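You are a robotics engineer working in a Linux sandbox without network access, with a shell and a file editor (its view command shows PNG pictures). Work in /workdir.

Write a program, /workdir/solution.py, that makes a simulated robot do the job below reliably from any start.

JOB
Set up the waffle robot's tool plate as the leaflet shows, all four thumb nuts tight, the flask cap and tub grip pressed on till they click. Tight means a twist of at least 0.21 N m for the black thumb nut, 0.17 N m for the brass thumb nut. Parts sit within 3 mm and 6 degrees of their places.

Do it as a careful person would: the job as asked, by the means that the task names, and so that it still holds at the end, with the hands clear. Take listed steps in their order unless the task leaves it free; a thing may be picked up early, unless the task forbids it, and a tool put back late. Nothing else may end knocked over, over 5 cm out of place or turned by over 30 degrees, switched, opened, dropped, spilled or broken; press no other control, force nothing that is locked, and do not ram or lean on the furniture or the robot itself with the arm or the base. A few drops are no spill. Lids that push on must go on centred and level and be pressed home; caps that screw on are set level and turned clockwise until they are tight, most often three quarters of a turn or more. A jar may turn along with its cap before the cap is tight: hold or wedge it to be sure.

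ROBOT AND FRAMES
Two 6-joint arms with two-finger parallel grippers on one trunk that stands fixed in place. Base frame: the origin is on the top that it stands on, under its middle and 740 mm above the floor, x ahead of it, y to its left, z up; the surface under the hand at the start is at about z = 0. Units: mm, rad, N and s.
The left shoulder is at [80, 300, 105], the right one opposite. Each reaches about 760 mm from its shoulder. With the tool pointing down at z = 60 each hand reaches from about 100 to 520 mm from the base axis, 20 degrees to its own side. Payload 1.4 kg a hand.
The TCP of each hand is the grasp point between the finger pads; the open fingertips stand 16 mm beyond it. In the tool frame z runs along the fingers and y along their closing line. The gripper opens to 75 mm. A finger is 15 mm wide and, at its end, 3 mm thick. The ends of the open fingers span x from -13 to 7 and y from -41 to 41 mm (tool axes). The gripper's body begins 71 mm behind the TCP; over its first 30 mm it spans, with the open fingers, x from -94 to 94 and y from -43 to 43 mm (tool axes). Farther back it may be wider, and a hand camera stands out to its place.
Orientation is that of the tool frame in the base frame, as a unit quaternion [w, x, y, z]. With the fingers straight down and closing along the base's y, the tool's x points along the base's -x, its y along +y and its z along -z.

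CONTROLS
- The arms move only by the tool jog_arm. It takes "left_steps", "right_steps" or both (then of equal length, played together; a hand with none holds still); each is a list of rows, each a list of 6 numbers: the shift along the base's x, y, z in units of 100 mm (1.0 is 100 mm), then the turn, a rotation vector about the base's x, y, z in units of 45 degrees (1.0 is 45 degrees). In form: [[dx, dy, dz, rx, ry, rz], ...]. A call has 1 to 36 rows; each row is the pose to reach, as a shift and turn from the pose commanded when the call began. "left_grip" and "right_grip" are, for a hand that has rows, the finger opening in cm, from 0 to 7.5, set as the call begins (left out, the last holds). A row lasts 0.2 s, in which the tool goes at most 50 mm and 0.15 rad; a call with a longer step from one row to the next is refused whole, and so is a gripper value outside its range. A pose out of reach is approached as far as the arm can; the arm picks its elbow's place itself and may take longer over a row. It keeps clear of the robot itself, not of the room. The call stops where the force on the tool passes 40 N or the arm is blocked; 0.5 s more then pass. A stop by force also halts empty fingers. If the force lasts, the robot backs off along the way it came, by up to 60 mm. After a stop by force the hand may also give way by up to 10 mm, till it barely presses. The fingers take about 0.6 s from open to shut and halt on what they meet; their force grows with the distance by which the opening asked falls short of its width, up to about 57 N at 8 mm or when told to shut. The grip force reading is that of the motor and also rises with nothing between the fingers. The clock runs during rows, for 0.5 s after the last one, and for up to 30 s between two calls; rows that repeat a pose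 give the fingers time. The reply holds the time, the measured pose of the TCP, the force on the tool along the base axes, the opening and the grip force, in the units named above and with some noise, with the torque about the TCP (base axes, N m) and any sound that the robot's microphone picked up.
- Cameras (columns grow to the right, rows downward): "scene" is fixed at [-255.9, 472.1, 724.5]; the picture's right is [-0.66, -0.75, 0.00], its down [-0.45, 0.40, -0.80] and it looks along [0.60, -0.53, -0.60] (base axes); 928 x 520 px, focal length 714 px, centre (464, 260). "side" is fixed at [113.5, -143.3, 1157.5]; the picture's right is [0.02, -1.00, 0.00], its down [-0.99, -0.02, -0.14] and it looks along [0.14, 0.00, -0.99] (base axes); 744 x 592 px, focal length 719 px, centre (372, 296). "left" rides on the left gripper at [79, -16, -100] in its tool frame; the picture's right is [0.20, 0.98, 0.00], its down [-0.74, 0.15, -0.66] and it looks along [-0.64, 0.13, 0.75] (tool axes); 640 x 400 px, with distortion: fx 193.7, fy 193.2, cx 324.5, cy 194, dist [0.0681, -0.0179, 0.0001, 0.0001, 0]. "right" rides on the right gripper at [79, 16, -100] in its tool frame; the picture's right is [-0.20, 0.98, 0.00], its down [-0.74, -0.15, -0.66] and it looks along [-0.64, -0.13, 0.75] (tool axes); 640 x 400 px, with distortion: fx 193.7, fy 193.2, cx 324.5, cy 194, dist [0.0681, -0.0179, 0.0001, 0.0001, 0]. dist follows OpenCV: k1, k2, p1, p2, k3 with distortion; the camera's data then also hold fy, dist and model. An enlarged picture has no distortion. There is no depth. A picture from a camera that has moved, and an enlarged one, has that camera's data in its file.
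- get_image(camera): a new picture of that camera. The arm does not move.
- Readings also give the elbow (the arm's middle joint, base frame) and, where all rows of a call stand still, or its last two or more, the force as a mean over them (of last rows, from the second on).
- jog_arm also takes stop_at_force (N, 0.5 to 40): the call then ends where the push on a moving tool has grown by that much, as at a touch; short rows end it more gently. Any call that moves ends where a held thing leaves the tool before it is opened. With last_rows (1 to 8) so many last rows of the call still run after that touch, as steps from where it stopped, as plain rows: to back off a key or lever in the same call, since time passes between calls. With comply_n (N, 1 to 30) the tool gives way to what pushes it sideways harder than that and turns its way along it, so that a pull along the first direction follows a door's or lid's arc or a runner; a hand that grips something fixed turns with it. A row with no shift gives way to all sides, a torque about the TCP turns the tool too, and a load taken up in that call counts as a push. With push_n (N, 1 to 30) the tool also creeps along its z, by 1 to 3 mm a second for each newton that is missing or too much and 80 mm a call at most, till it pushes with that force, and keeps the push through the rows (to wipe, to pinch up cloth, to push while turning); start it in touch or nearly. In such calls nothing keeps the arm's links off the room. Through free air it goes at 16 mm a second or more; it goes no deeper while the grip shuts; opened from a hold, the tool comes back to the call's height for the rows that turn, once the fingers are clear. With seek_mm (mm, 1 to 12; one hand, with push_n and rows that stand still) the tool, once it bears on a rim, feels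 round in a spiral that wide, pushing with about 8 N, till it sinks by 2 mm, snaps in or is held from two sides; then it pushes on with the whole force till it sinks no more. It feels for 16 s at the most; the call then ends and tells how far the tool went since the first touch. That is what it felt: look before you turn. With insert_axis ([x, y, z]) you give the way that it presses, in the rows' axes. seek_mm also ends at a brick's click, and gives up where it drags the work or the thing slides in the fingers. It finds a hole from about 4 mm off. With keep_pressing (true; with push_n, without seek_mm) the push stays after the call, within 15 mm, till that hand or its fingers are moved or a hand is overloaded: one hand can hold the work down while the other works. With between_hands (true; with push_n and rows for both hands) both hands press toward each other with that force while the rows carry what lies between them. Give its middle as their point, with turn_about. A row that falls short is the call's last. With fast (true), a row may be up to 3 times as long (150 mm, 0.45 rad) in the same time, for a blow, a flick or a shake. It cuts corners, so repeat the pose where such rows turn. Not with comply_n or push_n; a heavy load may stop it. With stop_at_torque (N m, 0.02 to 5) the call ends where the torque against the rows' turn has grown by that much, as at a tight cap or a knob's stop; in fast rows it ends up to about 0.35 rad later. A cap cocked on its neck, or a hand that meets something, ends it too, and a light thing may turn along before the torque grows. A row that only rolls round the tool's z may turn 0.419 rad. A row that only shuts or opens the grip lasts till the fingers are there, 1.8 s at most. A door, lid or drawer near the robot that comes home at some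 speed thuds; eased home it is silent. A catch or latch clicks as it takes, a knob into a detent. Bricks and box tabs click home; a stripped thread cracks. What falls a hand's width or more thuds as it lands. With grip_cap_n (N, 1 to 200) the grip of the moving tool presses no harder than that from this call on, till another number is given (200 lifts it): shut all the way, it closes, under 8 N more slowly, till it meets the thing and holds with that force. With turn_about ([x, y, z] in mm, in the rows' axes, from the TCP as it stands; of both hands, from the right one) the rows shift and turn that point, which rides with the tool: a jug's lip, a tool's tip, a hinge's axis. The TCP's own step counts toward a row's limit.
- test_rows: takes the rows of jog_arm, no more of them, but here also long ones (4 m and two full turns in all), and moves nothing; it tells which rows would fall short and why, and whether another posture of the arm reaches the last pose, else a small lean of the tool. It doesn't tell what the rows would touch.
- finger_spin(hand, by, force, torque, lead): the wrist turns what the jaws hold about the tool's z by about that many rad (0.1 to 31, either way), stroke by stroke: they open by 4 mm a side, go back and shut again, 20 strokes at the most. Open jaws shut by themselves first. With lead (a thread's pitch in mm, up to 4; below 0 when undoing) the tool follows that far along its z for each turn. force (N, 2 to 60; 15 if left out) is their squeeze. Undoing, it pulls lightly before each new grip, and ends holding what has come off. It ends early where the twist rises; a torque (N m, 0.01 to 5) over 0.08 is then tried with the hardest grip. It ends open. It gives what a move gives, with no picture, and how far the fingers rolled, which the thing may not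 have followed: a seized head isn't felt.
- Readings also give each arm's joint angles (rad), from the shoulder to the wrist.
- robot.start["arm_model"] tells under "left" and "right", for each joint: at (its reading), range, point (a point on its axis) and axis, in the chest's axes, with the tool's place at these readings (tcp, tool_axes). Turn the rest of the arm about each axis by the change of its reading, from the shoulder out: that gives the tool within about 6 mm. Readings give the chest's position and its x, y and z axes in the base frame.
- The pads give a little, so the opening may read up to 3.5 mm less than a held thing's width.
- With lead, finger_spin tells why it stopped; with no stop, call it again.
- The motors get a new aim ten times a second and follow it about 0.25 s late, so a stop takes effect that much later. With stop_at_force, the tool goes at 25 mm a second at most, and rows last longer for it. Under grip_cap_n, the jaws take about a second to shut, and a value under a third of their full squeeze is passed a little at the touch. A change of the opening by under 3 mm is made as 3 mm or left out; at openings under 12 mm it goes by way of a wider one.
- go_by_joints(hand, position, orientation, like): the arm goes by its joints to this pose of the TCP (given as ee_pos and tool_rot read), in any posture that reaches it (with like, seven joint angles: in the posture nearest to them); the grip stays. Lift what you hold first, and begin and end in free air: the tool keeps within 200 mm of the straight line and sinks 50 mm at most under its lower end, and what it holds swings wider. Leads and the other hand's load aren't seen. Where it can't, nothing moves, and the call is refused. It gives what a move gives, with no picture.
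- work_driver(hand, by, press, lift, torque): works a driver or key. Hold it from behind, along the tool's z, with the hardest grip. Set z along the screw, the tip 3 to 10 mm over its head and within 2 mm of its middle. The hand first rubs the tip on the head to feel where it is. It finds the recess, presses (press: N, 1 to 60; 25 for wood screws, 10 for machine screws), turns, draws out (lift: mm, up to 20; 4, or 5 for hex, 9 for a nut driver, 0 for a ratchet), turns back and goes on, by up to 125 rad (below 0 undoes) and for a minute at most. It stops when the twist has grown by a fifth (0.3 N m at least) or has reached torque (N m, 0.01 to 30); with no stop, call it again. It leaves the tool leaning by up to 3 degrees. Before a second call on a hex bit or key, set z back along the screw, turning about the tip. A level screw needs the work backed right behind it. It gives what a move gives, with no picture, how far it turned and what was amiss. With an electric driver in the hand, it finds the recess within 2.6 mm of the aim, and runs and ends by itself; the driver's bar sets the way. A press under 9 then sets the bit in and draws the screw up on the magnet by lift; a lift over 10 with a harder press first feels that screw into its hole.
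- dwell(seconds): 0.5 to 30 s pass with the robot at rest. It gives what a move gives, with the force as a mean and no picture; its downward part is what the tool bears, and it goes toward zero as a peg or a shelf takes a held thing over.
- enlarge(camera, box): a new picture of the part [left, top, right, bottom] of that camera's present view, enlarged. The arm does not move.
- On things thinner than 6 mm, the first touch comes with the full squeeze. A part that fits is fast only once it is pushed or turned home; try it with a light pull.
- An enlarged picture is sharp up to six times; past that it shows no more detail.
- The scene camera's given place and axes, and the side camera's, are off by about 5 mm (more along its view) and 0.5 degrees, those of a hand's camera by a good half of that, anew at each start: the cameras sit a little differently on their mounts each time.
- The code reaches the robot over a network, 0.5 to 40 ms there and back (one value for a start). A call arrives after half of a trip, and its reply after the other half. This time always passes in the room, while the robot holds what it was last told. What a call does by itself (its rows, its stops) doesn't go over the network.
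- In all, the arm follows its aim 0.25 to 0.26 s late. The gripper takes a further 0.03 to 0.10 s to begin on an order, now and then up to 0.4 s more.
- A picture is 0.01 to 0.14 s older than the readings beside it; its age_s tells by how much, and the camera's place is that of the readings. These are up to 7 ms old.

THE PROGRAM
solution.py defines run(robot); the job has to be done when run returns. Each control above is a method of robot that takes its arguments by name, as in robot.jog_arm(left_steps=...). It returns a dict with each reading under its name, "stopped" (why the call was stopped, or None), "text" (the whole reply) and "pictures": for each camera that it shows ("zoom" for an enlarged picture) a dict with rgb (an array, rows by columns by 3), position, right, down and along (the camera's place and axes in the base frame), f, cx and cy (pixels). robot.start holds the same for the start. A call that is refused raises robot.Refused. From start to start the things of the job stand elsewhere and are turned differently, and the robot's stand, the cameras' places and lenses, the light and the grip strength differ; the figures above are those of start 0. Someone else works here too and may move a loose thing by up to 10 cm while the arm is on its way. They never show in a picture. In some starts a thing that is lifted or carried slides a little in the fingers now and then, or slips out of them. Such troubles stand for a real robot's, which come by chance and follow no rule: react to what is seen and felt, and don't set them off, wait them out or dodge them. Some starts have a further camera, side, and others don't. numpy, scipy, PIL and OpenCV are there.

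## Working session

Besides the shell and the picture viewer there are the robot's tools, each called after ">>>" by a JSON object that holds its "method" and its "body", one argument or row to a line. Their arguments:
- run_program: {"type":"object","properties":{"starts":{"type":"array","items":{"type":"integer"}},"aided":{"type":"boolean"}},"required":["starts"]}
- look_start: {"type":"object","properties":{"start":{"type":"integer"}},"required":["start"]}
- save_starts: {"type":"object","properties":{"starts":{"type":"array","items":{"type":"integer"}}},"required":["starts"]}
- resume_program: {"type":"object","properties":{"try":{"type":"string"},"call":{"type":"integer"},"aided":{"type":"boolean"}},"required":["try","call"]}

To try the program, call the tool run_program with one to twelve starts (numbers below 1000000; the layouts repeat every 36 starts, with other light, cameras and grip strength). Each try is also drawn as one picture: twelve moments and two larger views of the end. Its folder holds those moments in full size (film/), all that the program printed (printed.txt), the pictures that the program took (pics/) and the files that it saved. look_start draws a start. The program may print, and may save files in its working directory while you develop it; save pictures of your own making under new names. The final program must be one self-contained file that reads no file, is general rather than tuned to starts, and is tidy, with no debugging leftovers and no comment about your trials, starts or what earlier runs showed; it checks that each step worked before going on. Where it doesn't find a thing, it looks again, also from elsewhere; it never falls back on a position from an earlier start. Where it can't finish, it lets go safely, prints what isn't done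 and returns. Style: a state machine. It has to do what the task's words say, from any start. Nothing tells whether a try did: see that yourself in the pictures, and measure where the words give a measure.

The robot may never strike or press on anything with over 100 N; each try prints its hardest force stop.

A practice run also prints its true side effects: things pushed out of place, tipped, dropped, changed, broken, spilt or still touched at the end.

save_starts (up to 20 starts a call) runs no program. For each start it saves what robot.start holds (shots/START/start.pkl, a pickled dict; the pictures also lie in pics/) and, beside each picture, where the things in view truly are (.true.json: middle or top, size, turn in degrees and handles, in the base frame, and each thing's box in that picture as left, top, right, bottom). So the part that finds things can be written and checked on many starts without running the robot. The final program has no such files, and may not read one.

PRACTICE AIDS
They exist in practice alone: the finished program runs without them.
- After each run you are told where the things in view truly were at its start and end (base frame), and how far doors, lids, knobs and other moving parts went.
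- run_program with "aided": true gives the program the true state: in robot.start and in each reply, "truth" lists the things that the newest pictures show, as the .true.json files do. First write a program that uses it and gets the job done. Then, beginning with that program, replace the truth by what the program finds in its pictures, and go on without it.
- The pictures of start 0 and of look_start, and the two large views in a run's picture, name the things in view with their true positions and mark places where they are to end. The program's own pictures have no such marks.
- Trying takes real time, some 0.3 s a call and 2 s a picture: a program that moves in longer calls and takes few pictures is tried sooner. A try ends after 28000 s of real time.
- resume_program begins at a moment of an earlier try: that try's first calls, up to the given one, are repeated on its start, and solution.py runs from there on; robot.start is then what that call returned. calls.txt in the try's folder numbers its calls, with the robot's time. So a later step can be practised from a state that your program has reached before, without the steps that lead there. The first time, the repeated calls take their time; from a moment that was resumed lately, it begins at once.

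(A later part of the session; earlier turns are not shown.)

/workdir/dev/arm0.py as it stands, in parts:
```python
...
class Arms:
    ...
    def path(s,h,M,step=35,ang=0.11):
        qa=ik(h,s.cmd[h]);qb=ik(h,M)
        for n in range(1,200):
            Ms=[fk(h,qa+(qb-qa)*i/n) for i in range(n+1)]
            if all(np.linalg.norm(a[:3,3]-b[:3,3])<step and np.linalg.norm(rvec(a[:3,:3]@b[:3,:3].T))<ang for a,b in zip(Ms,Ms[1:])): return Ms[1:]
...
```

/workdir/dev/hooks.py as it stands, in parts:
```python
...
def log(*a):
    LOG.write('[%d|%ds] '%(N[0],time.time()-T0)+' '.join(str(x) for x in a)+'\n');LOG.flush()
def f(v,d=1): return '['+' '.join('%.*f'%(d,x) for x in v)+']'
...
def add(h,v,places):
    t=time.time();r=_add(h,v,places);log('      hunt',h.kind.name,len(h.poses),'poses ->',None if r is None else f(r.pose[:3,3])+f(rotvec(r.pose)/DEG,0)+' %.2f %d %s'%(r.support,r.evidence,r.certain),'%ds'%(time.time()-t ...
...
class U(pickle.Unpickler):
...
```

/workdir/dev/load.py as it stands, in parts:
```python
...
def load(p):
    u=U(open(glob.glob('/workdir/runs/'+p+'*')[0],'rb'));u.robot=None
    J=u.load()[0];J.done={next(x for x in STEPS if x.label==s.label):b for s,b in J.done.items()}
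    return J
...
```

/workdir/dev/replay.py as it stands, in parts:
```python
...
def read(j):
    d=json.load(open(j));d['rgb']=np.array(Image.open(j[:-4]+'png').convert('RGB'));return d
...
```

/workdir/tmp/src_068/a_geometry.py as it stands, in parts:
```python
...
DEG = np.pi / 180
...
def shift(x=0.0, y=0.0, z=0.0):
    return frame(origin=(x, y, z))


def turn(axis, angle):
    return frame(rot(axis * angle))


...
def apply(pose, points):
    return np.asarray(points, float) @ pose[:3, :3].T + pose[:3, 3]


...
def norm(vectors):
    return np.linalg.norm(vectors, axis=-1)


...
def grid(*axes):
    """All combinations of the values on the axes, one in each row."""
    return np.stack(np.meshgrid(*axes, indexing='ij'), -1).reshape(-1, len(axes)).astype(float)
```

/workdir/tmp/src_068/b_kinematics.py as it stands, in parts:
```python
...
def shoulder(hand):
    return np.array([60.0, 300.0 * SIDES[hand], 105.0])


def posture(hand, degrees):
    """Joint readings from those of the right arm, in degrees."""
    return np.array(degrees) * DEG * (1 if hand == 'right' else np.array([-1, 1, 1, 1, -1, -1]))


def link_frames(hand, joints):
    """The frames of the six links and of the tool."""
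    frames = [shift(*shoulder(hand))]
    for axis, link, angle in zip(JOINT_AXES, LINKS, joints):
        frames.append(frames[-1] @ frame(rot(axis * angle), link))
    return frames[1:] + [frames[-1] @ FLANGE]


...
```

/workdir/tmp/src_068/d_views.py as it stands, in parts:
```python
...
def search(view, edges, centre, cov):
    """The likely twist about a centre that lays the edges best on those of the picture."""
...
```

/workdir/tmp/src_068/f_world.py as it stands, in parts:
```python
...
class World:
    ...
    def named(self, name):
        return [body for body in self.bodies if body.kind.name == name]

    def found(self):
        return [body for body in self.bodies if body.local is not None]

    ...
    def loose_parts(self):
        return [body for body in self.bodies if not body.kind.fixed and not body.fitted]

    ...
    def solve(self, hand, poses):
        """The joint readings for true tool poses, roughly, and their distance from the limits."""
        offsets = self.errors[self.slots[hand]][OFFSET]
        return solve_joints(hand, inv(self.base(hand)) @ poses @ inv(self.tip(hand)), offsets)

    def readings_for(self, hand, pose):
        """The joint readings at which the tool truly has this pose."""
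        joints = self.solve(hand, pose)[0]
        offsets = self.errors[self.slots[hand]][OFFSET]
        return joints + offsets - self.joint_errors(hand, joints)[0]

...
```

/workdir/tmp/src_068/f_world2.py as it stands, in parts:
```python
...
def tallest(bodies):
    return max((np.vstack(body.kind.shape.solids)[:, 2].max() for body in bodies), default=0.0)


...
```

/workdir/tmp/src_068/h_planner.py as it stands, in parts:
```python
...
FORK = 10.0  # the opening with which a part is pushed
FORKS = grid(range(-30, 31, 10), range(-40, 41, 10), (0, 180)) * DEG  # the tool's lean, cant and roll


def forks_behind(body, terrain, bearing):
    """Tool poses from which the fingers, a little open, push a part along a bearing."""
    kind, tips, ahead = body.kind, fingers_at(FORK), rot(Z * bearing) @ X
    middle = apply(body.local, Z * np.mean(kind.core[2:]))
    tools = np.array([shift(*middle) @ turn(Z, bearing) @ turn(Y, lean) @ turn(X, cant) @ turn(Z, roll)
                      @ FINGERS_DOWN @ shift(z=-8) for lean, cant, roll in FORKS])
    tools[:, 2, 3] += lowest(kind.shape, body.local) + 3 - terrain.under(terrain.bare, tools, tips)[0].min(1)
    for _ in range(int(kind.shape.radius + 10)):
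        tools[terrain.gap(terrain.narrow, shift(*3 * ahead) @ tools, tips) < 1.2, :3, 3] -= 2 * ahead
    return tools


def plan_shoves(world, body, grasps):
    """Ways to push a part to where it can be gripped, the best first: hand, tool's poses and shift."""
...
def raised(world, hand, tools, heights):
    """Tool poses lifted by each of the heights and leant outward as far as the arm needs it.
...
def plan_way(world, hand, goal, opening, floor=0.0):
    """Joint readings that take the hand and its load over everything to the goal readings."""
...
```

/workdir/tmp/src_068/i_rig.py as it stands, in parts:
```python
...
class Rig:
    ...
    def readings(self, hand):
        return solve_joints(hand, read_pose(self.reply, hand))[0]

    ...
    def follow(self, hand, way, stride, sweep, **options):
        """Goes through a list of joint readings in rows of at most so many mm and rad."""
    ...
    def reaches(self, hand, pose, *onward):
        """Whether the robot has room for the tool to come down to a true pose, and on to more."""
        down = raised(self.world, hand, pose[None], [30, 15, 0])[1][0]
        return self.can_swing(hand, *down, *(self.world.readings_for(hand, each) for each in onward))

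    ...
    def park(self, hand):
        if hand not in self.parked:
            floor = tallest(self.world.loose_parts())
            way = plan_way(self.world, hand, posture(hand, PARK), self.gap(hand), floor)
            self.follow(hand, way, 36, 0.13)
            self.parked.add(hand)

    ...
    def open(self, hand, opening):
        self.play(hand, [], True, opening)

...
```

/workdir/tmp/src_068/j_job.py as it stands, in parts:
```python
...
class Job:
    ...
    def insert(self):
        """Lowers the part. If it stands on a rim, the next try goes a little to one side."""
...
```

```bash
cd /workdir && sed -n '43,95p;123,148p;284,300p' src/h_planner.py; grep -n "def admits" -A16 src/f_world2.py; grep -n "def solve_joints" -A42 src/b_kinematics.py; cat dev/load.py | head -20
```

```text
class Grasps:
    """All the ways to hold one kind of part."""

    def __init__(self, kind):
        self.kind, rows = kind, []
        for pinch, side, angle, less in itertools.product(kind.pinches, (1, -1), range(0, 360, 10),
                                                          (0, 2, 4)):
            closing = pinch.axis * side
            along = rot(closing * angle * DEG) @ (Y if closing[2] else -Z)
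            origin = pinch.centre + along * (pinch.depth - less - FINGER_PROFILE[0, 0])
            if side > 0 or kind.folds == 1 or closing[2]:
                rows.append((frame(np.c_[np.cross(closing, along), closing, along], origin),
                             (*pinch.centre, 1), pinch.width, pinch.cost + 0.3 * less))
        self.tools, self.centres, self.widths, self.costs = map(np.array, zip(*rows))
        self._clear = {}

    def clear_of_part(self, pose):
        """Which grasps come from above and past the part itself, as it lies at a pose."""
        key = self.kind.stance_index(pose)
        if key not in self._clear:
            level = shift(z=100) @ self.kind.stances[key]
            tools, terrain = level @ self.tools, Terrain([(self.kind.shape, level)], room=False)
            clear = (tools[:, 2, 2] < -np.cos(62 * DEG)) & (abs(tools[:, 2, 1]) < 0.5)
            for openings in (approach_opening(self.widths), self.widths + 10):
                clear[clear] = terrain.admits(tools[clear], openings[clear])
            self._clear[key] = clear
        return self._clear[key]

    def rate(self, world, terrain, poses, rise, openings, spare=1.5 * DEG, skew=SQUARE):
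        """What it costs each hand to use each grasp at each pose: [pose, hand, grasp]."""
        costs = np.full((len(poses), 2, len(self.tools)), np.inf)
        at, grasp = np.nonzero([self.clear_of_part(pose) for pose in poses])
        centres = (poses[at] @ self.centres[grasp, :, None])[..., 0]
        tools = skewed(poses[at] @ self.tools[grasp], centres, skew)
        tilt = np.arccos(np.clip(-tools[:, 2, 2], -1, 1))
        own = self.costs[grasp] + 2.5 * tilt ** 2 + 0.3 * tilt
        spares = np.array([np.minimum(*(world.solve(hand, shift(z=height) @ tools)[1]
                                        for height in (0, rise))) for hand in SIDES])
        palms = tools[:, :2] @ (-44, 0, -70, 1)
        inner = np.array([norm(palms - shoulder(hand)[:2]) for hand in SIDES])
        usable = (spares > spare) & (tilt < 65 * DEG)
        for hand, pose in world.shunned:
            alike = (tools[:, :3, :3] * pose[:3, :3]).sum((1, 2)) > 1 + 2 * np.cos(15 * DEG)
            usable[list(SIDES).index(hand)] &= ~alike | (norm(tools[:, :3, 3] - pose[:3, 3]) > 12)
        tried = usable.any(0)
        tried[tried] = terrain.admits(tools[tried], openings[grasp[tried]])
        for i in range(2):
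            good = usable[i] & tried
            strain = 2 * np.exp(-spares[i, good] / (4 * DEG)) + 4 * ramp(inner[i, good], 190, 130)
            costs[at[good], i, grasp[good]] = own[good] + strain
        return costs


class Picks:
    """The ways to take a body where it lies."""
    costs: np.ndarray  # [twin, hand, grasp]
    skew: np.ndarray
    openings: np.ndarray


def rate_picks(world, body, grasps, terrain):
    """The ways to take a body squarely, or else with little room, or else askew."""
    twins = body.local @ body.kind.symmetries
    for room in (14, 6):
        openings = approach_opening(grasps.widths, room)
        costs = grasps.rate(world, terrain, twins, 10, openings)
        if np.isfinite(costs).any():
            return Picks(costs, SQUARE, openings)
    around, askew = terrain.including(body), []
    for skew in (side * skew for skew in SKEWS for side in (1, -1)):
        openings = approach_opening(grasps.widths, 14 + 50 * abs(skew[0]))
        costs = grasps.rate(world, around, twins, 5, openings, 0.5 * DEG, skew)
        for closing in np.linspace(openings, grasps.widths, 5)[1:-1]:
            if np.isfinite(costs).any():
                costs = np.maximum(costs, grasps.rate(world, terrain, twins, 5, closing, 0.5 * DEG, skew))
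        askew.append(Picks(costs, skew, openings))
    return min(askew, key=lambda picks: picks.costs.min() + 8 * norm(picks.skew))


def raised(world, hand, tools, heights):
    """Tool poses lifted by each of the heights and leant outward as far as the arm needs it.

    Gives the poses, their joint readings and whether they are in reach, as [pose, height].
    """
    outward = unit((tools[:, :3, 3] - shoulder(hand)) * (1, 1, 0))
    leans = np.cross(outward, Z)[:, None] * (np.arange(0, 70, 2) * DEG)[:, None]
    turns = Rotation.from_rotvec(leans.reshape(-1, 3)).as_matrix().reshape(len(tools), 1, -1, 3, 3)
    poses = np.tile(tools[:, None, None], (1, len(heights), turns.shape[2], 1, 1))
    poses[..., :3, :3] = turns @ poses[..., :3, :3]
    poses[..., 2, 3] += np.array(heights)[:, None]
    joints, spare = world.solve(hand, poses)
    good = spare >= np.clip(world.solve(hand, tools)[1], 0, 1.5 * DEG)[:, None, None] - 1e-6
    first = (*np.indices(good.shape[:2]), np.where(good.any(2), good.argmax(2), spare.argmax(2)))
    return poses[first], joints[first], good.any(2)


93:    def admits(self, tools, openings):
94-        """Whether the hand can come straight down to these poses."""
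95-        free = self.gap(self.broad, tools, BODY_POINTS) > 4
96-        for opening in np.unique(openings):
97-            chosen = free & (openings == opening)
98-            free[chosen] = self.gap(self.narrow, tools[chosen], fingers_at(opening)) > 1.1
99-        return free
100-
101-
102-def tallest(bodies):
103-    return max((np.vstack(body.kind.shape.solids)[:, 2].max() for body in bodies), default=0.0)
104-
105-
106-def terrain_of(world, but=()):
107-    return Terrain([(body.kind.shape, body.local) for body in world.found()
108-                    if not body.hand and body not in but])
38:def solve_joints(hand, poses, offsets=0.0):
39-    """The joint readings for one or many tool poses, and how far they keep from their limits."""
40-    links = poses @ inv(FLANGE)
41-    x, y, z = np.moveaxis(links[..., :3, 3] - shoulder(hand), -1, 0)
42-    yaw = np.arctan2(y, x)
43-    cos, sin = np.cos(yaw)[..., None], np.sin(yaw)[..., None]
44-    ahead = cos * links[..., 0, :3] + sin * links[..., 1, :3]
45-    aside = cos * links[..., 1, :3] - sin * links[..., 0, :3]
46-    swing = np.arcsin(np.clip(-aside[..., 2], -1, 1))
47-    roll = np.arctan2(aside[..., 0], aside[..., 1])
48-    pitch = np.arctan2(ahead[..., 2], links[..., 2, 2])
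49-    out = np.hypot(x, y) - LINKS[1, 0] + WRIST * np.sin(pitch)
50-    up = z + WRIST * np.cos(pitch)
51-    forearm = norm(FOREARM)
52-    cosine = (out ** 2 + up ** 2 - UPPER_ARM ** 2 - forearm ** 2) / (2 * UPPER_ARM * forearm)
53-    bend = np.arccos(np.clip(cosine, -1, 1))
54-    lean = np.arctan2(out, up) - np.arctan2(forearm * np.sin(bend),
55-                                            UPPER_ARM + forearm * np.cos(bend))
56-    elbow = bend - np.arctan2(FOREARM[0], FOREARM[2])
57-    joints = np.stack([yaw, lean, elbow, pitch - lean - elbow, swing, roll], -1) - offsets
58-    spare = np.minimum(joints - JOINT_LOW, JOINT_HIGH - joints).min(-1)
59-    return joints, np.minimum(spare, (bend - 20 * DEG) / 3)
60-
61-
62-def gravity_torques(frames):
63-    """Roughly what the arm's own weight asks of each joint (N m)."""
64-    masses = ((1.2, (0, 0, 132)), (1.0, (120, 0, 50)), (0.4, (0, 0, 0)), (0.4, (0, 0, 0)),
65-              (0.7, (-10, 0, -70)))
66-    torques, weight, moment = np.zeros(6), 0.0, np.zeros(3)
67-    for joint in range(5, 0, -1):
68-        mass, centre = masses[joint - 1]
69-        weight += mass
70-        moment += mass * apply(frames[joint], centre)
71-        arm = moment - weight * frames[joint][:3, 3]
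72-        axis = frames[joint][:3, :3] @ JOINT_AXES[joint]
73-        torques[joint] = 9.81e-3 * (axis[1] * arm[0] - axis[0] * arm[1])
74-    return torques
75-
76-
77-def read_pose(reply, hand):
78-    rotation = Rotation.from_quat(np.roll(reply[hand + '_tool_rot'], -1)).as_matrix()
79-    return frame(rotation, reply[hand + '_ee_pos'])
80-
import sys,glob
sys.path[:0]=['/workdir/src','/workdir/dev']
from hooks import *
def load(p):
    u=U(open(glob.glob('/workdir/runs/'+p+'*')[0],'rb'));u.robot=None
    J=u.load()[0];J.done={next(x for x in STEPS if x.label==s.label):b for s,b in J.done.items()}
    return J
def show(J,names=None):
    P=inv(J.world.named('plate')[0].local)
    for b in J.world.found():
        if (b.fitted or b.hand) and not names or names and b.kind.name in names:
            T=P@J.world.pose(b);print('  %-7s'%b.kind.name,f(T[:3,3]),f(rotvec(T)/DEG))
from data import draw
def pics(run):
    out=[]
    for j in sorted(glob.glob('/workdir/runs/%s/pics/*_zoom.json'%run)):
        d=json.load(open(j));d['file']=j[:-4]+'png';out.append(d)
    return out
def last_view(J,run,hand=None):
    hand=hand or J.hand;p=(read_pose(J.rig.reply,hand)@camera_mount(hand))[:3,3]
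```

```bash
cd /workdir && cat > tmp/sh1.py <<'EOF'
import sys; sys.path.insert(0,'/workdir/dev')
from load import *
import collections
for run in ['068_start271/s0539','067_start235/']:
    if run.endswith('/'):
        L=open('/workdir/runs/067_start235/log.txt').read()
        n=int(re.search(r'\[(\d+)\|\d+s\] SHOVE',L)[1]); run+='s%04d_choose'%n
    J=load(run); w=J.world; b=w.named('brass')[0]
    print(run,b.local[:3,3].round(1),'offsets',(w.errors[w.slots['left']][:6]/DEG).round(1))
    t=time.time(); S=plan_shoves(w,b,J.grasps[b.kind]); print(len(S),time.time()-t)
    seen=collections.OrderedDict()
    for i,(hand,poses,way) in enumerate(S):
        key=(hand,round(np.degrees(np.arctan2(way[1],way[0]))),tuple(poses[0][:3,:3].round(2).ravel()))
        seen.setdefault(key,[]).append(i)
    print('distinct forks',len(seen),'within 200:',sum(v[0]<200 for v in seen.values()))
    c=collections.Counter((k[0],k[1],v[0]<200) for k,v in seen.items()); print(sorted(c.items()))
EOF
python3 tmp/sh1.py; grep -A14 "\] SHOVE" runs/067_start235/log.txt | cut -c1-180 | head -24; grep test_rows runs/068_start271/log.txt | sed -n '4,200p' | sed -E 's/.*short: row ([0-9]+),?.*\(row.*/\1/' | sort -n | uniq -c | tr '\n' ' '; sed -n '/^def plan_way/,$p' src/h_planner.py; sed -n 1,37p src/b_kinematics.py | grep -v '^$'
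```

```text
068_start271/s0539 [140.4 315.1   0. ] offsets [ 0.2  0.5  0.4 -3.6 -2.8  2.9]
194 1.4365675449371338
distinct forks 48 within 200: 48
[(('left', -90, True), 6), (('left', -75, True), 7), (('left', -60, True), 10), (('left', -45, True), 4), (('left', 75, True), 9), (('left', 90, True), 6), (('left', 105, True), 6)]
067_start235/s0514_choose [138.8 318.2   0. ] offsets [ 0.4  0.4  0.3 -3.6 -2.8  2.9]
164 1.3774299621582031
distinct forks 43 within 200: 43
[(('left', -90, True), 5), (('left', -75, True), 7), (('left', -60, True), 10), (('left', -45, True), 5), (('left', 75, True), 9), (('left', 90, True), 7)]
[514|939s] SHOVE 
[515|946s]     jog_ar r 32 [50.7 -760.6 69.0]  -> [197.6 -536.9 301.4] F [2 -1 4] M [-0.02 -0.11 -0.04] gap 35.2 0.1   t717
[515|946s]       at [0.1 1.3 -2.5]
[516|947s]     test_rows left hand would fall short: row 17, 19, 20, 21, 22, 23, 24, 25, 26, 27, 28, 29, 30, 31, 32, 33, 34 (row 17: joint 4 at its end (1 is at the shoulder); shor
[517|947s]     test_rows left hand would fall short: row 29, 30, 31, 32, 33, 34 (row 29: the arm would meet the robot's body; short by 30.0 mm and 0.14 rad; no clear posture reache
[518|948s]     test_rows left hand would fall short: row 19, 20, 21, 22, 23, 24, 25, 26, 27, 28, 29, 30, 31, 32, 33, 34 (row 19: the arm would meet the robot's body; short by 14.0 
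[519|949s]     test_rows left hand would fall short: row 19, 20, 21, 22, 23, 24, 25, 26, 27, 28, 29, 30, 31, 32, 33, 34 (row 19: the arm would meet the robot's body; short by 7.0 m
[522|954s]     jog_ar l 29 [-46.3 -415.4 -244.7]  -> [147.1 123.3 64.4] F [0 0 1] M [0.03 0.08 -0.01] gap 38.4 0.1   t724
[522|954s]       at [-5.0 1.2 2.0]
[523|955s]     jog_ar l 1 [0.0 0.0 0.0] {'left_grip': 1.0} -> [147.4 123.1 63.8] F [-1 2 0] M [0.02 0.04 0.02] gap 10.3 0.0   t725
[524|955s]     jog_ar l 3 [4.1 -2.2 -40.6]  -> [152.0 120.5 23.0] F [-0 1 2] M [0.07 -0.02 -0.03] gap 10.3 0.1   t727
[524|955s]       at [0.2 -0.7 -0.5]
[525|959s]     jog_ar l 25 [-3.6 123.6 3.1]  -> [148.8 244.1 23.7] F [1 -2 -1] M [-0.02 -0.01 0.02] gap 10.3 0.0   t732
[526|963s]     jog_ar l 25 [-5.3 122.5 1.7]  -> [140.0 360.5 26.6] F [-0 -3 2] M [-0.03 0.09 0.02] gap 10.3 0.1   t738
[526|963s]       at [-4.8 -4.7 -0.1]
      4 16      20 17      75 18      37 19       4 20      15 22       1 24       2 25       8 26       6 27       5 28       9 29       4 30       4 31       1 32       2 34 def plan_way(world, hand, goal, opening, floor=0.0):
    """Joint readings that take the hand and its load over everything to the goal readings."""
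    start = world.joints[hand]
    line = np.linspace(start, goal, int(max(abs(goal - start) * (30, 30, 25, 20, 20, 11))) + 2)
    tools = np.array([world.tool(hand, joints) for joints in line])
    loads = [swung(body) for body in world.found() if body.hand == hand]
    points = np.vstack([BODY_POINTS, fingers_at(opening)[::3], *loads])
    poses, joints, in_reach = raised(world, hand, tools, np.arange(0, 330, 10))
    joints += (line - world.solve(hand, tools)[0])[:, None]
    terrain = terrain_of(world)
    floor = max(floor, PLATE_TOP, min(tallest(world.missing()), 140))
    blocked = terrain.gap(np.maximum(terrain.broad, floor), poses, points) < 14
    levels = np.arange(blocked.shape[1])
    needs = np.minimum((blocked * (levels + 1)).max(1), (in_reach * levels).max(1))
    index = np.arange(len(line))
    chosen = (needs - np.maximum(abs(index[:, None] - index) - 1, 0)).max(1)
    chosen = np.minimum(chosen, (in_reach * levels).max(1))
    return np.r_[joints[0, :chosen[0]], joints[index, chosen], joints[-1, :chosen[-1]][::-1]]
from a_geometry import *
# -------------------------------------------------------------------------------- kinematics
# The joints are counted as yaw, shoulder, elbow, pitch, swing and roll. With all at zero the
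# upper arm stands upright, the forearm points ahead and the fingers point down.
SIDES = {'left': 1, 'right': -1}
FINGERS_DOWN = np.diag([-1.0, 1.0, -1.0, 1.0])
JOINT_AXES = np.array([Z, Y, Y, Y, X, Z])
UPPER_ARM, FOREARM, WRIST, TCP = 264.0, (245.0, 0.0, 60.0), 74.0, (-44.0, 0.0, -166.3)
LINKS = np.array([(0, 0, 0), (20, 0, 0), (0, 0, UPPER_ARM), FOREARM, (0, 0, -WRIST), (0, 0, 0)])
JOINT_LOW = np.array([-2.58, -1.536, -1.536, -3.107, -1.536, -2.059])
JOINT_HIGH = np.array([2.58, 2.059, 1.483, -0.035, 1.536, 2.059])
FLANGE = shift(*TCP) @ FINGERS_DOWN
def shoulder(hand):
    return np.array([60.0, 300.0 * SIDES[hand], 105.0])
def posture(hand, degrees):
    """Joint readings from those of the right arm, in degrees."""
    return np.array(degrees) * DEG * (1 if hand == 'right' else np.array([-1, 1, 1, 1, -1, -1]))
def link_frames(hand, joints):
    """The frames of the six links and of the tool."""
    frames = [shift(*shoulder(hand))]
    for axis, link, angle in zip(JOINT_AXES, LINKS, joints):
        frames.append(frames[-1] @ frame(rot(axis * angle), link))
    return frames[1:] + [frames[-1] @ FLANGE]
def tool_pose(hand, joints):
    return link_frames(hand, joints)[-1]
```

```bash
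cd /workdir && cat > tmp/sh2.py <<'EOF'
import sys; sys.path.insert(0,'/workdir/dev')
from load import *
J=load('068_start271/s0539'); w=J.world; b=w.named('brass')[0]
S=plan_shoves(w,b,J.grasps[b.kind])
L=[l for l in open('/workdir/runs/068_start271/log.txt') if 'test_rows' in l and 540<int(l[1:].split('|')[0])<735]
print(len(S),len(L))
done=set()
for (hand,poses,way),l in zip(S,L):
    rows=[int(x) for x in re.search(r'short: row ([\d, ]+) \(',l)[1].split(', ')]
    if rows[0]<23: continue
    a=np.degrees(np.arctan2(way[1],way[0])); T=turn(Z,-a*DEG)@poses[0]
    key=(round(a),tuple(T[:3,2].round(2)),round(T[0,0]))
    if key in done: continue
    done.add(key)
    p=poses[rows[0]-23]
    print('b%4d'%a,'z',f(T[:3,2],2),'x%+d'%round(T[0,0]),'len%4d'%norm(poses[-1][:3,3]-poses[0][:3,3]),'rows',rows[0],'-',rows[-1],'at',f(p[:3,3],0),'q',f(w.solve(hand,p)[0]/DEG,0),l.split('(row')[1][4:150].replace("the arm would meet the robot's body",'meet').strip())
EOF
python3 tmp/sh2.py; grep -n "BODY_POINTS =" -B14 -A3 src/*.py | cut -d- -f2- | cut -c1-130; sed -n '/^class Terrain/,/def under/p' src/f_world2.py | head -50
```

```text
194 194
b  90 z [0.00 0.50 -0.87] x+1 len 250 rows 32 - 34 at [144 316 21] q [-10 -2 50 -15 -2 -84] meet; short by 14.0 mm and 0.0 rad; no clear posture reaches the last pose from here; it does with the tool turned
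b  90 z [0.00 0.50 -0.87] x-1 len 205 rows 27 - 34 at [144 221 21] q [-12 -2 50 -15 -3 98] meet; short by 16.0 mm and 0.0 rad; no clear posture reaches the last pose from here; it does with the tool turned
b  90 z [-0.15 0.50 -0.85] x+1 len 250 rows 30 - 34 at [144 271 21] q [-16 -3 49 -15 -14 -84] meet; short by 4.0 mm and 0.0 rad; no clear posture reaches the last pose from here; it does with the tool turned
b  90 z [-0.15 0.50 -0.85] x-1 len 205 rows 27 - 34 at [144 220 21] q [-5 -1 52 -18 -8 86] meet; short by 14.0 mm and 0.0 rad; no clear posture reaches the last pose from here; it does with the tool turned
b 105 z [-0.15 0.50 -0.85] x+1 len 280 rows 31 - 34 at [144 317 21] q [5 -4 50 -14 -10 -90] meet; short by 22.0 mm and 0.017 rad; no clear posture reaches the last pose from here)
b -90 z [-0.00 -0.50 -0.87] x+1 len 280 rows 28 - 34 at [144 392 21] q [37 5 42 -19 21 54] meet; short by 5.0 mm and 0.0 rad; no clear posture reaches the last pose from here; it does with the tool turned
b -90 z [0.15 -0.50 -0.85] x+1 len 280 rows 29 - 34 at [144 370 21] q [37 8 42 -17 14 50] meet; short by 25.0 mm and 0.0 rad; no clear posture reaches the last pose from here; it does with the tool turned
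b -90 z [-0.15 -0.50 -0.85] x+1 len 280 rows 28 - 34 at [144 391 21] q [31 0 45 -20 26 64] meet; short by 6.0 mm and 0.0 rad; no clear posture reaches the last pose from here; it does with the tool turned
b -45 z [0.00 -0.64 -0.77] x+1 len  39 rows 29 - 34 at [143 320 20] q [42 5 50 -12 1 90] meet; short by 15.0 mm and 0.035 rad; no clear posture reaches the last pose from here)
b -90 z [-0.00 -0.50 -0.87] x-1 len 115 rows 28 - 34 at [144 342 21] q [-2 -3 51 -15 2 -91] meet; short by 16.0 mm and 0.0 rad; no clear posture reaches the last pose from here; it does with the tool turned
b -90 z [0.15 -0.50 -0.85] x-1 len  70 rows 29 - 34 at [144 308 21] q [-5 -4 50 -13 -8 -94] meet; short by 14.0 mm and 0.0 rad; no clear posture reaches the last pose from here; it does with the tool turned
b -90 z [-0.30 -0.50 -0.81] x+1 len 160 rows 28 - 34 at [144 354 22] q [13 -4 49 -15 27 85] meet; short by 16.0 mm and 0.0 rad; no clear posture reaches the last pose from here; it does with the tool turned
5-FINGER_PROFILE = np.array([(15.8, -6, 2.7), (0, -20, 5.5), (-12, -30, 7.6), (-24, -40, 12.5),
6-                           (-33, -50, 16), (-54, -60, 25)])  # z, back edge, thickness
7-
8-
9-def finger_points():
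10-    """Points on a finger whose pad is at y = 0."""
11-    levels = np.r_[np.arange(15.8, -13, -4.0), np.arange(-18, -55, -6.0)]
12-    back, thick = (np.interp(-levels, -FINGER_PROFILE[:, 0], FINGER_PROFILE[:, i]) for i in (1, 2))
13-    points = [(x, y, z) for z, rear, out in zip(levels, back, thick)
14-              for x, y in ((6, 0), (6, out), (-4, out), ((rear - 4) / 2, out), (rear, out / 2), (rear, 0))]
15-    return np.array(points + [(1, 0, 15.8), (1, 2.7, 15.8)])
16-
17-
18-FINGER_POINTS = finger_points()
src/f_world2.py:19:BODY_POINTS = np.vstack([
20-    grid(np.linspace(-93, 8, 7), np.linspace(-48, 48, 7), [-62]),
21-    grid([-93], np.linspace(-42, 42, 7), [-49]), grid([-72], np.linspace(-42, 42, 7), [-44]),
22-    grid([25, 45, 65], [-20, 0, 20], [-100]), grid([76, 92], np.linspace(-32, 32, 5), [-95]),
class Terrain:
    """The height of everything on the table, widened by a narrow and by a broad margin."""
    CORNER, SIZE = np.array([-400.0, -1000.0]), (1300, 2000)

    def __init__(self, things, room=True):
        self.things = things
        heights = np.zeros(self.SIZE, np.float32)
        if room:
            heights[int(770 - self.CORNER[0]):] = 600
            for x, y, radius, height in ((0, 0, 58, 75), (-25, 0, 45, 600), (60, 300, 52, 190),
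                                         (60, -300, 52, 190)):
                cv2.circle(heights, self._cells(np.array([x, y]))[::-1].tolist(), radius, height, -1)
            for side in (1, -1):
                (x0, y0), (x1, y1) = self._cells(np.array([(15, 300 * side - 105), (105, 300 * side + 105)]))
                np.maximum(heights[x0:x1, y0:y1], 14, out=heights[x0:x1, y0:y1])
        for shape, pose in things:
            for corners, planes in zip(shape.solids, shape.planes):
                self._add(heights, apply(pose, corners), planes @ inv(pose))
        self.bare = heights
        self.narrow, self.broad = (
            cv2.dilate(heights, cv2.getStructuringElement(cv2.MORPH_ELLIPSE, (size, size)))
            for size in (5, 19))

    def including(self, body):
        return Terrain([*self.things, (body.kind.shape, body.local)])

    @classmethod
    def _cells(cls, points):
        cells = (points[..., :2] + (0.5 - cls.CORNER).astype(np.float32)).astype(np.int32)
        return np.clip(cells, 0, np.array(cls.SIZE, np.int32) - 1)

    def _add(self, heights, corners, planes):
        cells = self._cells(corners)
        low, high = cells.min(0), cells.max(0) + 1
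        inside = np.zeros(high - low, np.uint8)
        cv2.fillConvexPoly(inside, cv2.convexHull(cells[:, ::-1] - low[::-1]), 1)
        x, y = (np.arange(a, b) + offset for a, b, offset in zip(low, high, self.CORNER))
        top = np.full(inside.shape, corners[:, 2].max())
        for a, b, c, d in planes[planes[:, 2] > 0.3]:
            top = np.minimum(top, -(a * x[:, None] + b * y + d) / c)
        patch = heights[low[0]:high[0], low[1]:high[1]]
        np.maximum(patch, top * inside, out=patch, casting='unsafe')

    @classmethod
    def under(cls, heights, poses, points):
```

```bash
cd /workdir && cat > tmp/e76.py <<'EOF'
def edit(path,*pairs):
    s=open(path).read()
    for a,b in pairs:
        assert s.count(a)==1,(s.count(a),a)
        s=s.replace(a,b)
    open(path,'w').write(s)
edit('/workdir/src/h_planner.py',
('''FORKS = grid(range(-30, 31, 10), range(-40, 41, 10), (0, 180)) * DEG  # the tool's lean, cant and roll
''','''FORKS = grid(range(-30, 31, 10), (*range(-40, -25, 3), *range(-20, 21, 10), *range(28, 41, 3)),
             (0, 180)) * DEG  # the tool's lean, cant and roll
'''),
('''    """Tool poses from which the fingers, a little open, push a part along a bearing."""
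''','''    """Tool poses from which the fingers, a little open, push a part along a bearing.

    A tool that is canted away from something also keeps its tips a little to that side.
    """
'''),
('''    tools = np.array([shift(*middle) @ turn(Z, bearing) @ turn(Y, lean) @ turn(X, cant) @ turn(Z, roll)
                      @ FINGERS_DOWN @ shift(z=-8) for lean, cant, roll in FORKS])
''','''    tools = np.array([shift(*middle) @ turn(Z, bearing) @ shift(y=-5 * cant) @ turn(Y, lean) @ turn(X, cant)
                      @ turn(Z, roll) @ FINGERS_DOWN @ shift(z=-8) for lean, cant, roll in FORKS])
'''))
EOF
python3 tmp/e76.py; cat > tmp/sh3.py <<'EOF'
sys.path.insert(0,'/workdir/dev')
u=U(open('/workdir/runs/068_start271/s0539_choose.pkl','rb'));u.robot=R
K=u.load()[0]; w=K.world; rig=J.rig; old=J.world
J.world=rig.world=w
for h in SIDES: w.follow(h,rig.readings(h))
keep=[(b,b.local) for b in w.found()]
for h in SIDES: rig.park(h)
b=w.named('brass')[0]; base=b.local.copy()
for dx in (0,-4):
    b.local=shift(dx)@base
    S=plan_shoves(w,b,J.grasps[b.kind]); log('RES dx',dx,'candidates',len(S))
    tested=set(); n=0
    for i,(hand,poses,way) in enumerate(S):
        a=np.degrees(np.arctan2(way[1],way[0])); T=turn(Z,-a*DEG)@poses[0]
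        key=(round(a),tuple(T[:3,2].round(2)),round(T[0,0]))
        if key in tested: continue
        tested.add(key)
        ok=rig.reaches(hand,*poses); n+=1
        if ok: log('RES ok',i,'b%d'%a,f(T[:3,2],2),'x%+d'%round(T[0,0]),'len',round(norm(poses[-1][:3,3]-poses[0][:3,3])),'way',round(norm(way)),f(poses[-1][:3,3],0),rig.reaches(hand,poses[0]))
    log('RES tested',n)
EOF
sed -i 's/if CFG.get(.script.): J.survey();exec/if CFG.get("script"): (CFG.get("nosurvey") or J.survey());exec/' dev/hooks.py; echo '{"keep":0,"pics":0,"nosurvey":1,"script":"/workdir/tmp/sh3.py"}' > dev/cfg.json
```

```text
(no output)
```

>>> {"method": "run_program", "body": {
  "starts": [271]
}}

```text
start 271: the program ran to its end; ended at 65 s after 284 calls; force stops 0; side effects: none; picture: runs/069_start271/film.png
truly, at the start (base frame, mm): fork dock middle [259.0, 473.0, 6.0], turned 70.0 degrees; flask holder middle [478.0, 517.0, 18.0], turned -157.0 degrees; tub cradle middle [190.0, 43.0, 8.0], turned 79.0 degrees; fork body middle [372.0, 638.0, 23.0], turned 64.0 degrees; fork skewer middle [240.0, 681.0, 6.0], turned -76.0 degrees; fork skewer middle [385.0, 742.0, 6.0], turned -61.0 degrees; fork clamp middle [49.0, 495.0, 8.0], turned -143.0 degrees; small flask middle [619.0, -69.0, 46.0], turned 131.0 degrees; small batter tub middle [320.0, -178.0, 23.0], turned -36.0 degrees; corded pull block middle [441.0, 37.0, 16.0], turned 4.0 degrees; oil brush middle [430.0, 137.0, 36.0], turned 137.0 degrees; black thumb nut middle [430.0, 403.0, 8.0], turned 168.0 degrees; black thumb nut middle [521.0, 158.0, 8.0], turned 172.0 degrees; black thumb nut middle [502.0, 323.0, 8.0], turned -106.0 degrees; brass thumb nut middle [137.0, 319.0, 8.0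], turned -2.0 degrees; flask cap middle [492.0, 243.0, 9.0], turned -94.0 degrees
truly, at the end (base frame, mm): fork dock middle [259.0, 473.0, 6.0], turned 70.0 degrees; flask holder middle [478.0, 517.0, 18.0], turned -157.0 degrees; tub cradle middle [190.0, 43.0, 8.0], turned 79.0 degrees; fork body middle [372.0, 638.0, 23.0], turned 64.0 degrees; fork skewer middle [240.0, 681.0, 6.0], turned -76.0 degrees; fork skewer middle [385.0, 742.0, 6.0], turned -61.0 degrees; fork clamp middle [49.0, 495.0, 8.0], turned -143.0 degrees; small flask middle [619.0, -69.0, 46.0], turned 131.0 degrees; small batter tub middle [320.0, -178.0, 23.0], turned -36.0 degrees; corded pull block middle [441.0, 37.0, 16.0], turned 4.0 degrees; oil brush middle [430.0, 137.0, 36.0], turned 137.0 degrees; black thumb nut middle [430.0, 403.0, 8.0], turned 168.0 degrees; black thumb nut middle [521.0, 158.0, 8.0], turned 172.0 degrees; black thumb nut middle [502.0, 323.0, 8.0], turned -106.0 degrees; brass thumb nut middle [137.0, 319.0, 8.0], turned -2.0 degrees; flask cap middle [492.0, 243.0, 9.0], turned -94.0 degrees
real 201 cpu 50 MB 193
```

```bash
cd /workdir; grep RES runs/069_start271/log.txt | head -60
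```

```text
[2|9s] RES dx 0 candidates 622
[141|100s] RES ok 465 b-45 [0.26 -0.64 -0.72] x-1 len 70 way 70 [173 294 21] False
[149|104s] RES ok 513 b-30 [0.38 -0.64 -0.66] x-1 len 40 way 40 [152 318 21] False
[156|107s] RES tested 152
[156|110s] RES dx -4 candidates 483
[220|155s] RES ok 226 b75 [0.27 0.60 -0.75] x-1 len 70 way 70 [154 349 21] True
[284|200s] RES ok 465 b-59 [-0.29 -0.52 -0.81] x+1 len 40 way 40 [152 303 21] False
[284|200s] RES tested 126
```

```bash
cd /workdir && sed -n 19,27p src/f_world2.py && cat > tmp/sh4.py <<'EOF'
import sys; sys.path.insert(0,'/workdir/dev')
from load import *
J=load('068_start271/s0539'); w=J.world; b=w.named('brass')[0]; base=b.local.copy()
for h in SIDES: w.follow(h,posture(h,(-60,-8,-18,-8,0,0)))
lines={int(l[1:].split('|')[0]):l for l in open('/workdir/runs/069_start271/log.txt') if 'test_rows' in l}
N=2; data=[]
for dx in (0,-4):
    b.local=shift(dx)@base
    S=plan_shoves(w,b,J.grasps[b.kind]); tested=set()
    for i,(hand,poses,way) in enumerate(S):
        a=np.degrees(np.arctan2(way[1],way[0])); T=turn(Z,-a*DEG)@poses[0]
        key=(round(a),tuple(T[:3,2].round(2)),round(T[0,0]))
        if key in tested: continue
        tested.add(key); N+=1; l=lines.get(N,'')
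        down=raised(w,hand,poses[0][None],[30,15,0])[1][0]; onward=[*down[1:],*(w.readings_for(hand,p) for p in poses)]
        wy=plan_way(w,hand,down[0],OPEN,tallest(w.loose_parts()))
        wy=np.array([*wy[np.linspace(0,len(wy)-1,34-len(onward)).astype(int)],*onward])
        if 'would meet' not in l: N+=1; data.append((wy,None,l)); continue
        r=int(re.search(r'row (\d+): the arm would meet',l)[1]); data.append((wy,r,l))
    print(N,len(tested))
pickle.dump(data,open('/workdir/tmp/selfc.pkl','wb'))
EOF
python3 tmp/sh4.py; cat > tmp/sh5.py <<'EOF'
import sys; sys.path.insert(0,'/workdir/dev')
from load import *
data=pickle.load(open('/workdir/tmp/selfc.pkl','rb'))
def seg(p,a,b):
    t=np.clip((p-a)@(b-a)/((b-a)@(b-a)),0,1); return norm(p-a-t[...,None]*(b-a))
P={'palm':grid(np.linspace(-93,8,7),np.linspace(-48,48,5),[-62,-95]),'cam':grid([76,92],np.linspace(-32,32,5),[-95,-125]),'axis':grid([-44],[0],np.linspace(-100,-240,8)),'tips':grid([0],[-40,40],[0,-40])}
def feats(q):
    F=link_frames('left',q); s=shoulder('left'); out=[]
    for k,p in P.items():
        p=apply(F[-1],p)
        out+=[seg(p,s*(1,1,0),s).min(),seg(p,F[1][:3,3],F[2][:3,3]).min(),seg(p,F[2][:3,3],F[3][:3,3]).min()]
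    return out
names=[k+'-'+x for k in P for x in('base','upper','fore')]
good=[];bad=[]
for wy,r,l in data:
    first=int(re.search(r'short: row (\d+)',l)[1]) if 'short: row' in l else 35
    good+=[feats(q) for q in wy[10:first-1]]
    if r and r==first: bad.append(feats(wy[r-1])+[r,float(re.search(r'short by ([\d.]+)',l)[1])])
good=np.array(good);bad=np.array(bad);print(len(good),len(bad))
for i,n in enumerate(names): print('%-11s good min %s   bad pct %s  explained %d'%(n,np.percentile(good[:,i],[0,0.5,2]).round(),np.percentile(bad[:,i],[0,10,50,90,100]).round(),(bad[:,i]<np.percentile(good[:,i],0.3)).sum()))
print(np.unique(bad[:,-2],return_counts=True))
pickle.dump((good,bad),open('/workdir/tmp/selfc2.pkl','wb'))
EOF
python3 tmp/sh5.py
```

```text
BODY_POINTS = np.vstack([
    grid(np.linspace(-93, 8, 7), np.linspace(-48, 48, 7), [-62]),
    grid([-93], np.linspace(-42, 42, 7), [-49]), grid([-72], np.linspace(-42, 42, 7), [-44]),
    grid([25, 45, 65], [-20, 0, 20], [-100]), grid([76, 92], np.linspace(-32, 32, 5), [-95]),
    grid([104], np.linspace(-32, 32, 5), [-115]),
    [(-44 + r * np.cos(a), r * np.sin(a), z) for a in np.arange(16) * np.pi / 8
     for r, z in ((45, -100), (95, -140))]])


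156 152
284 126
2596 274
palm-base   good min [39. 57. 69.]   bad pct [ 33.  48.  70. 105. 147.]  explained 32
palm-upper  good min [29. 42. 53.]   bad pct [ 21.  35.  50.  85. 118.]  explained 54
palm-fore   good min [ 92. 112. 124.]   bad pct [123. 129. 133. 143. 145.]  explained 0
cam-base    good min [ 93. 100. 108.]   bad pct [ 94. 108. 131. 187. 243.]  explained 6
cam-upper   good min [55. 73. 80.]   bad pct [ 52.  80. 111. 169. 217.]  explained 9
cam-fore    good min [70. 86. 94.]   bad pct [ 87. 114. 151. 175. 186.]  explained 0
axis-base   good min [102. 120. 134.]   bad pct [ 94. 111. 136. 184. 222.]  explained 33
axis-upper  good min [ 93. 107. 120.]   bad pct [ 85.  98. 118. 164. 194.]  explained 34
axis-fore   good min [0. 0. 1.]   bad pct [ 0.  3. 13. 31. 42.]  explained 1
tips-base   good min [38. 45. 55.]   bad pct [ 28.  35.  54. 106. 147.]  explained 82
tips-upper  good min [20. 32. 42.]   bad pct [ 16.  25.  42.  99. 135.]  explained 60
tips-fore   good min [148. 167. 180.]   bad pct [179. 186. 193. 205. 208.]  explained 0
(array([16., 17., 18., 19., 20., 22., 24., 25., 26., 27., 28., 29., 30., 31., 32.]), array([ 1, 61, 87, 49,  6, 10,  1,  2,  6, 12, 23,  2,  6,  6,  2]))
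```

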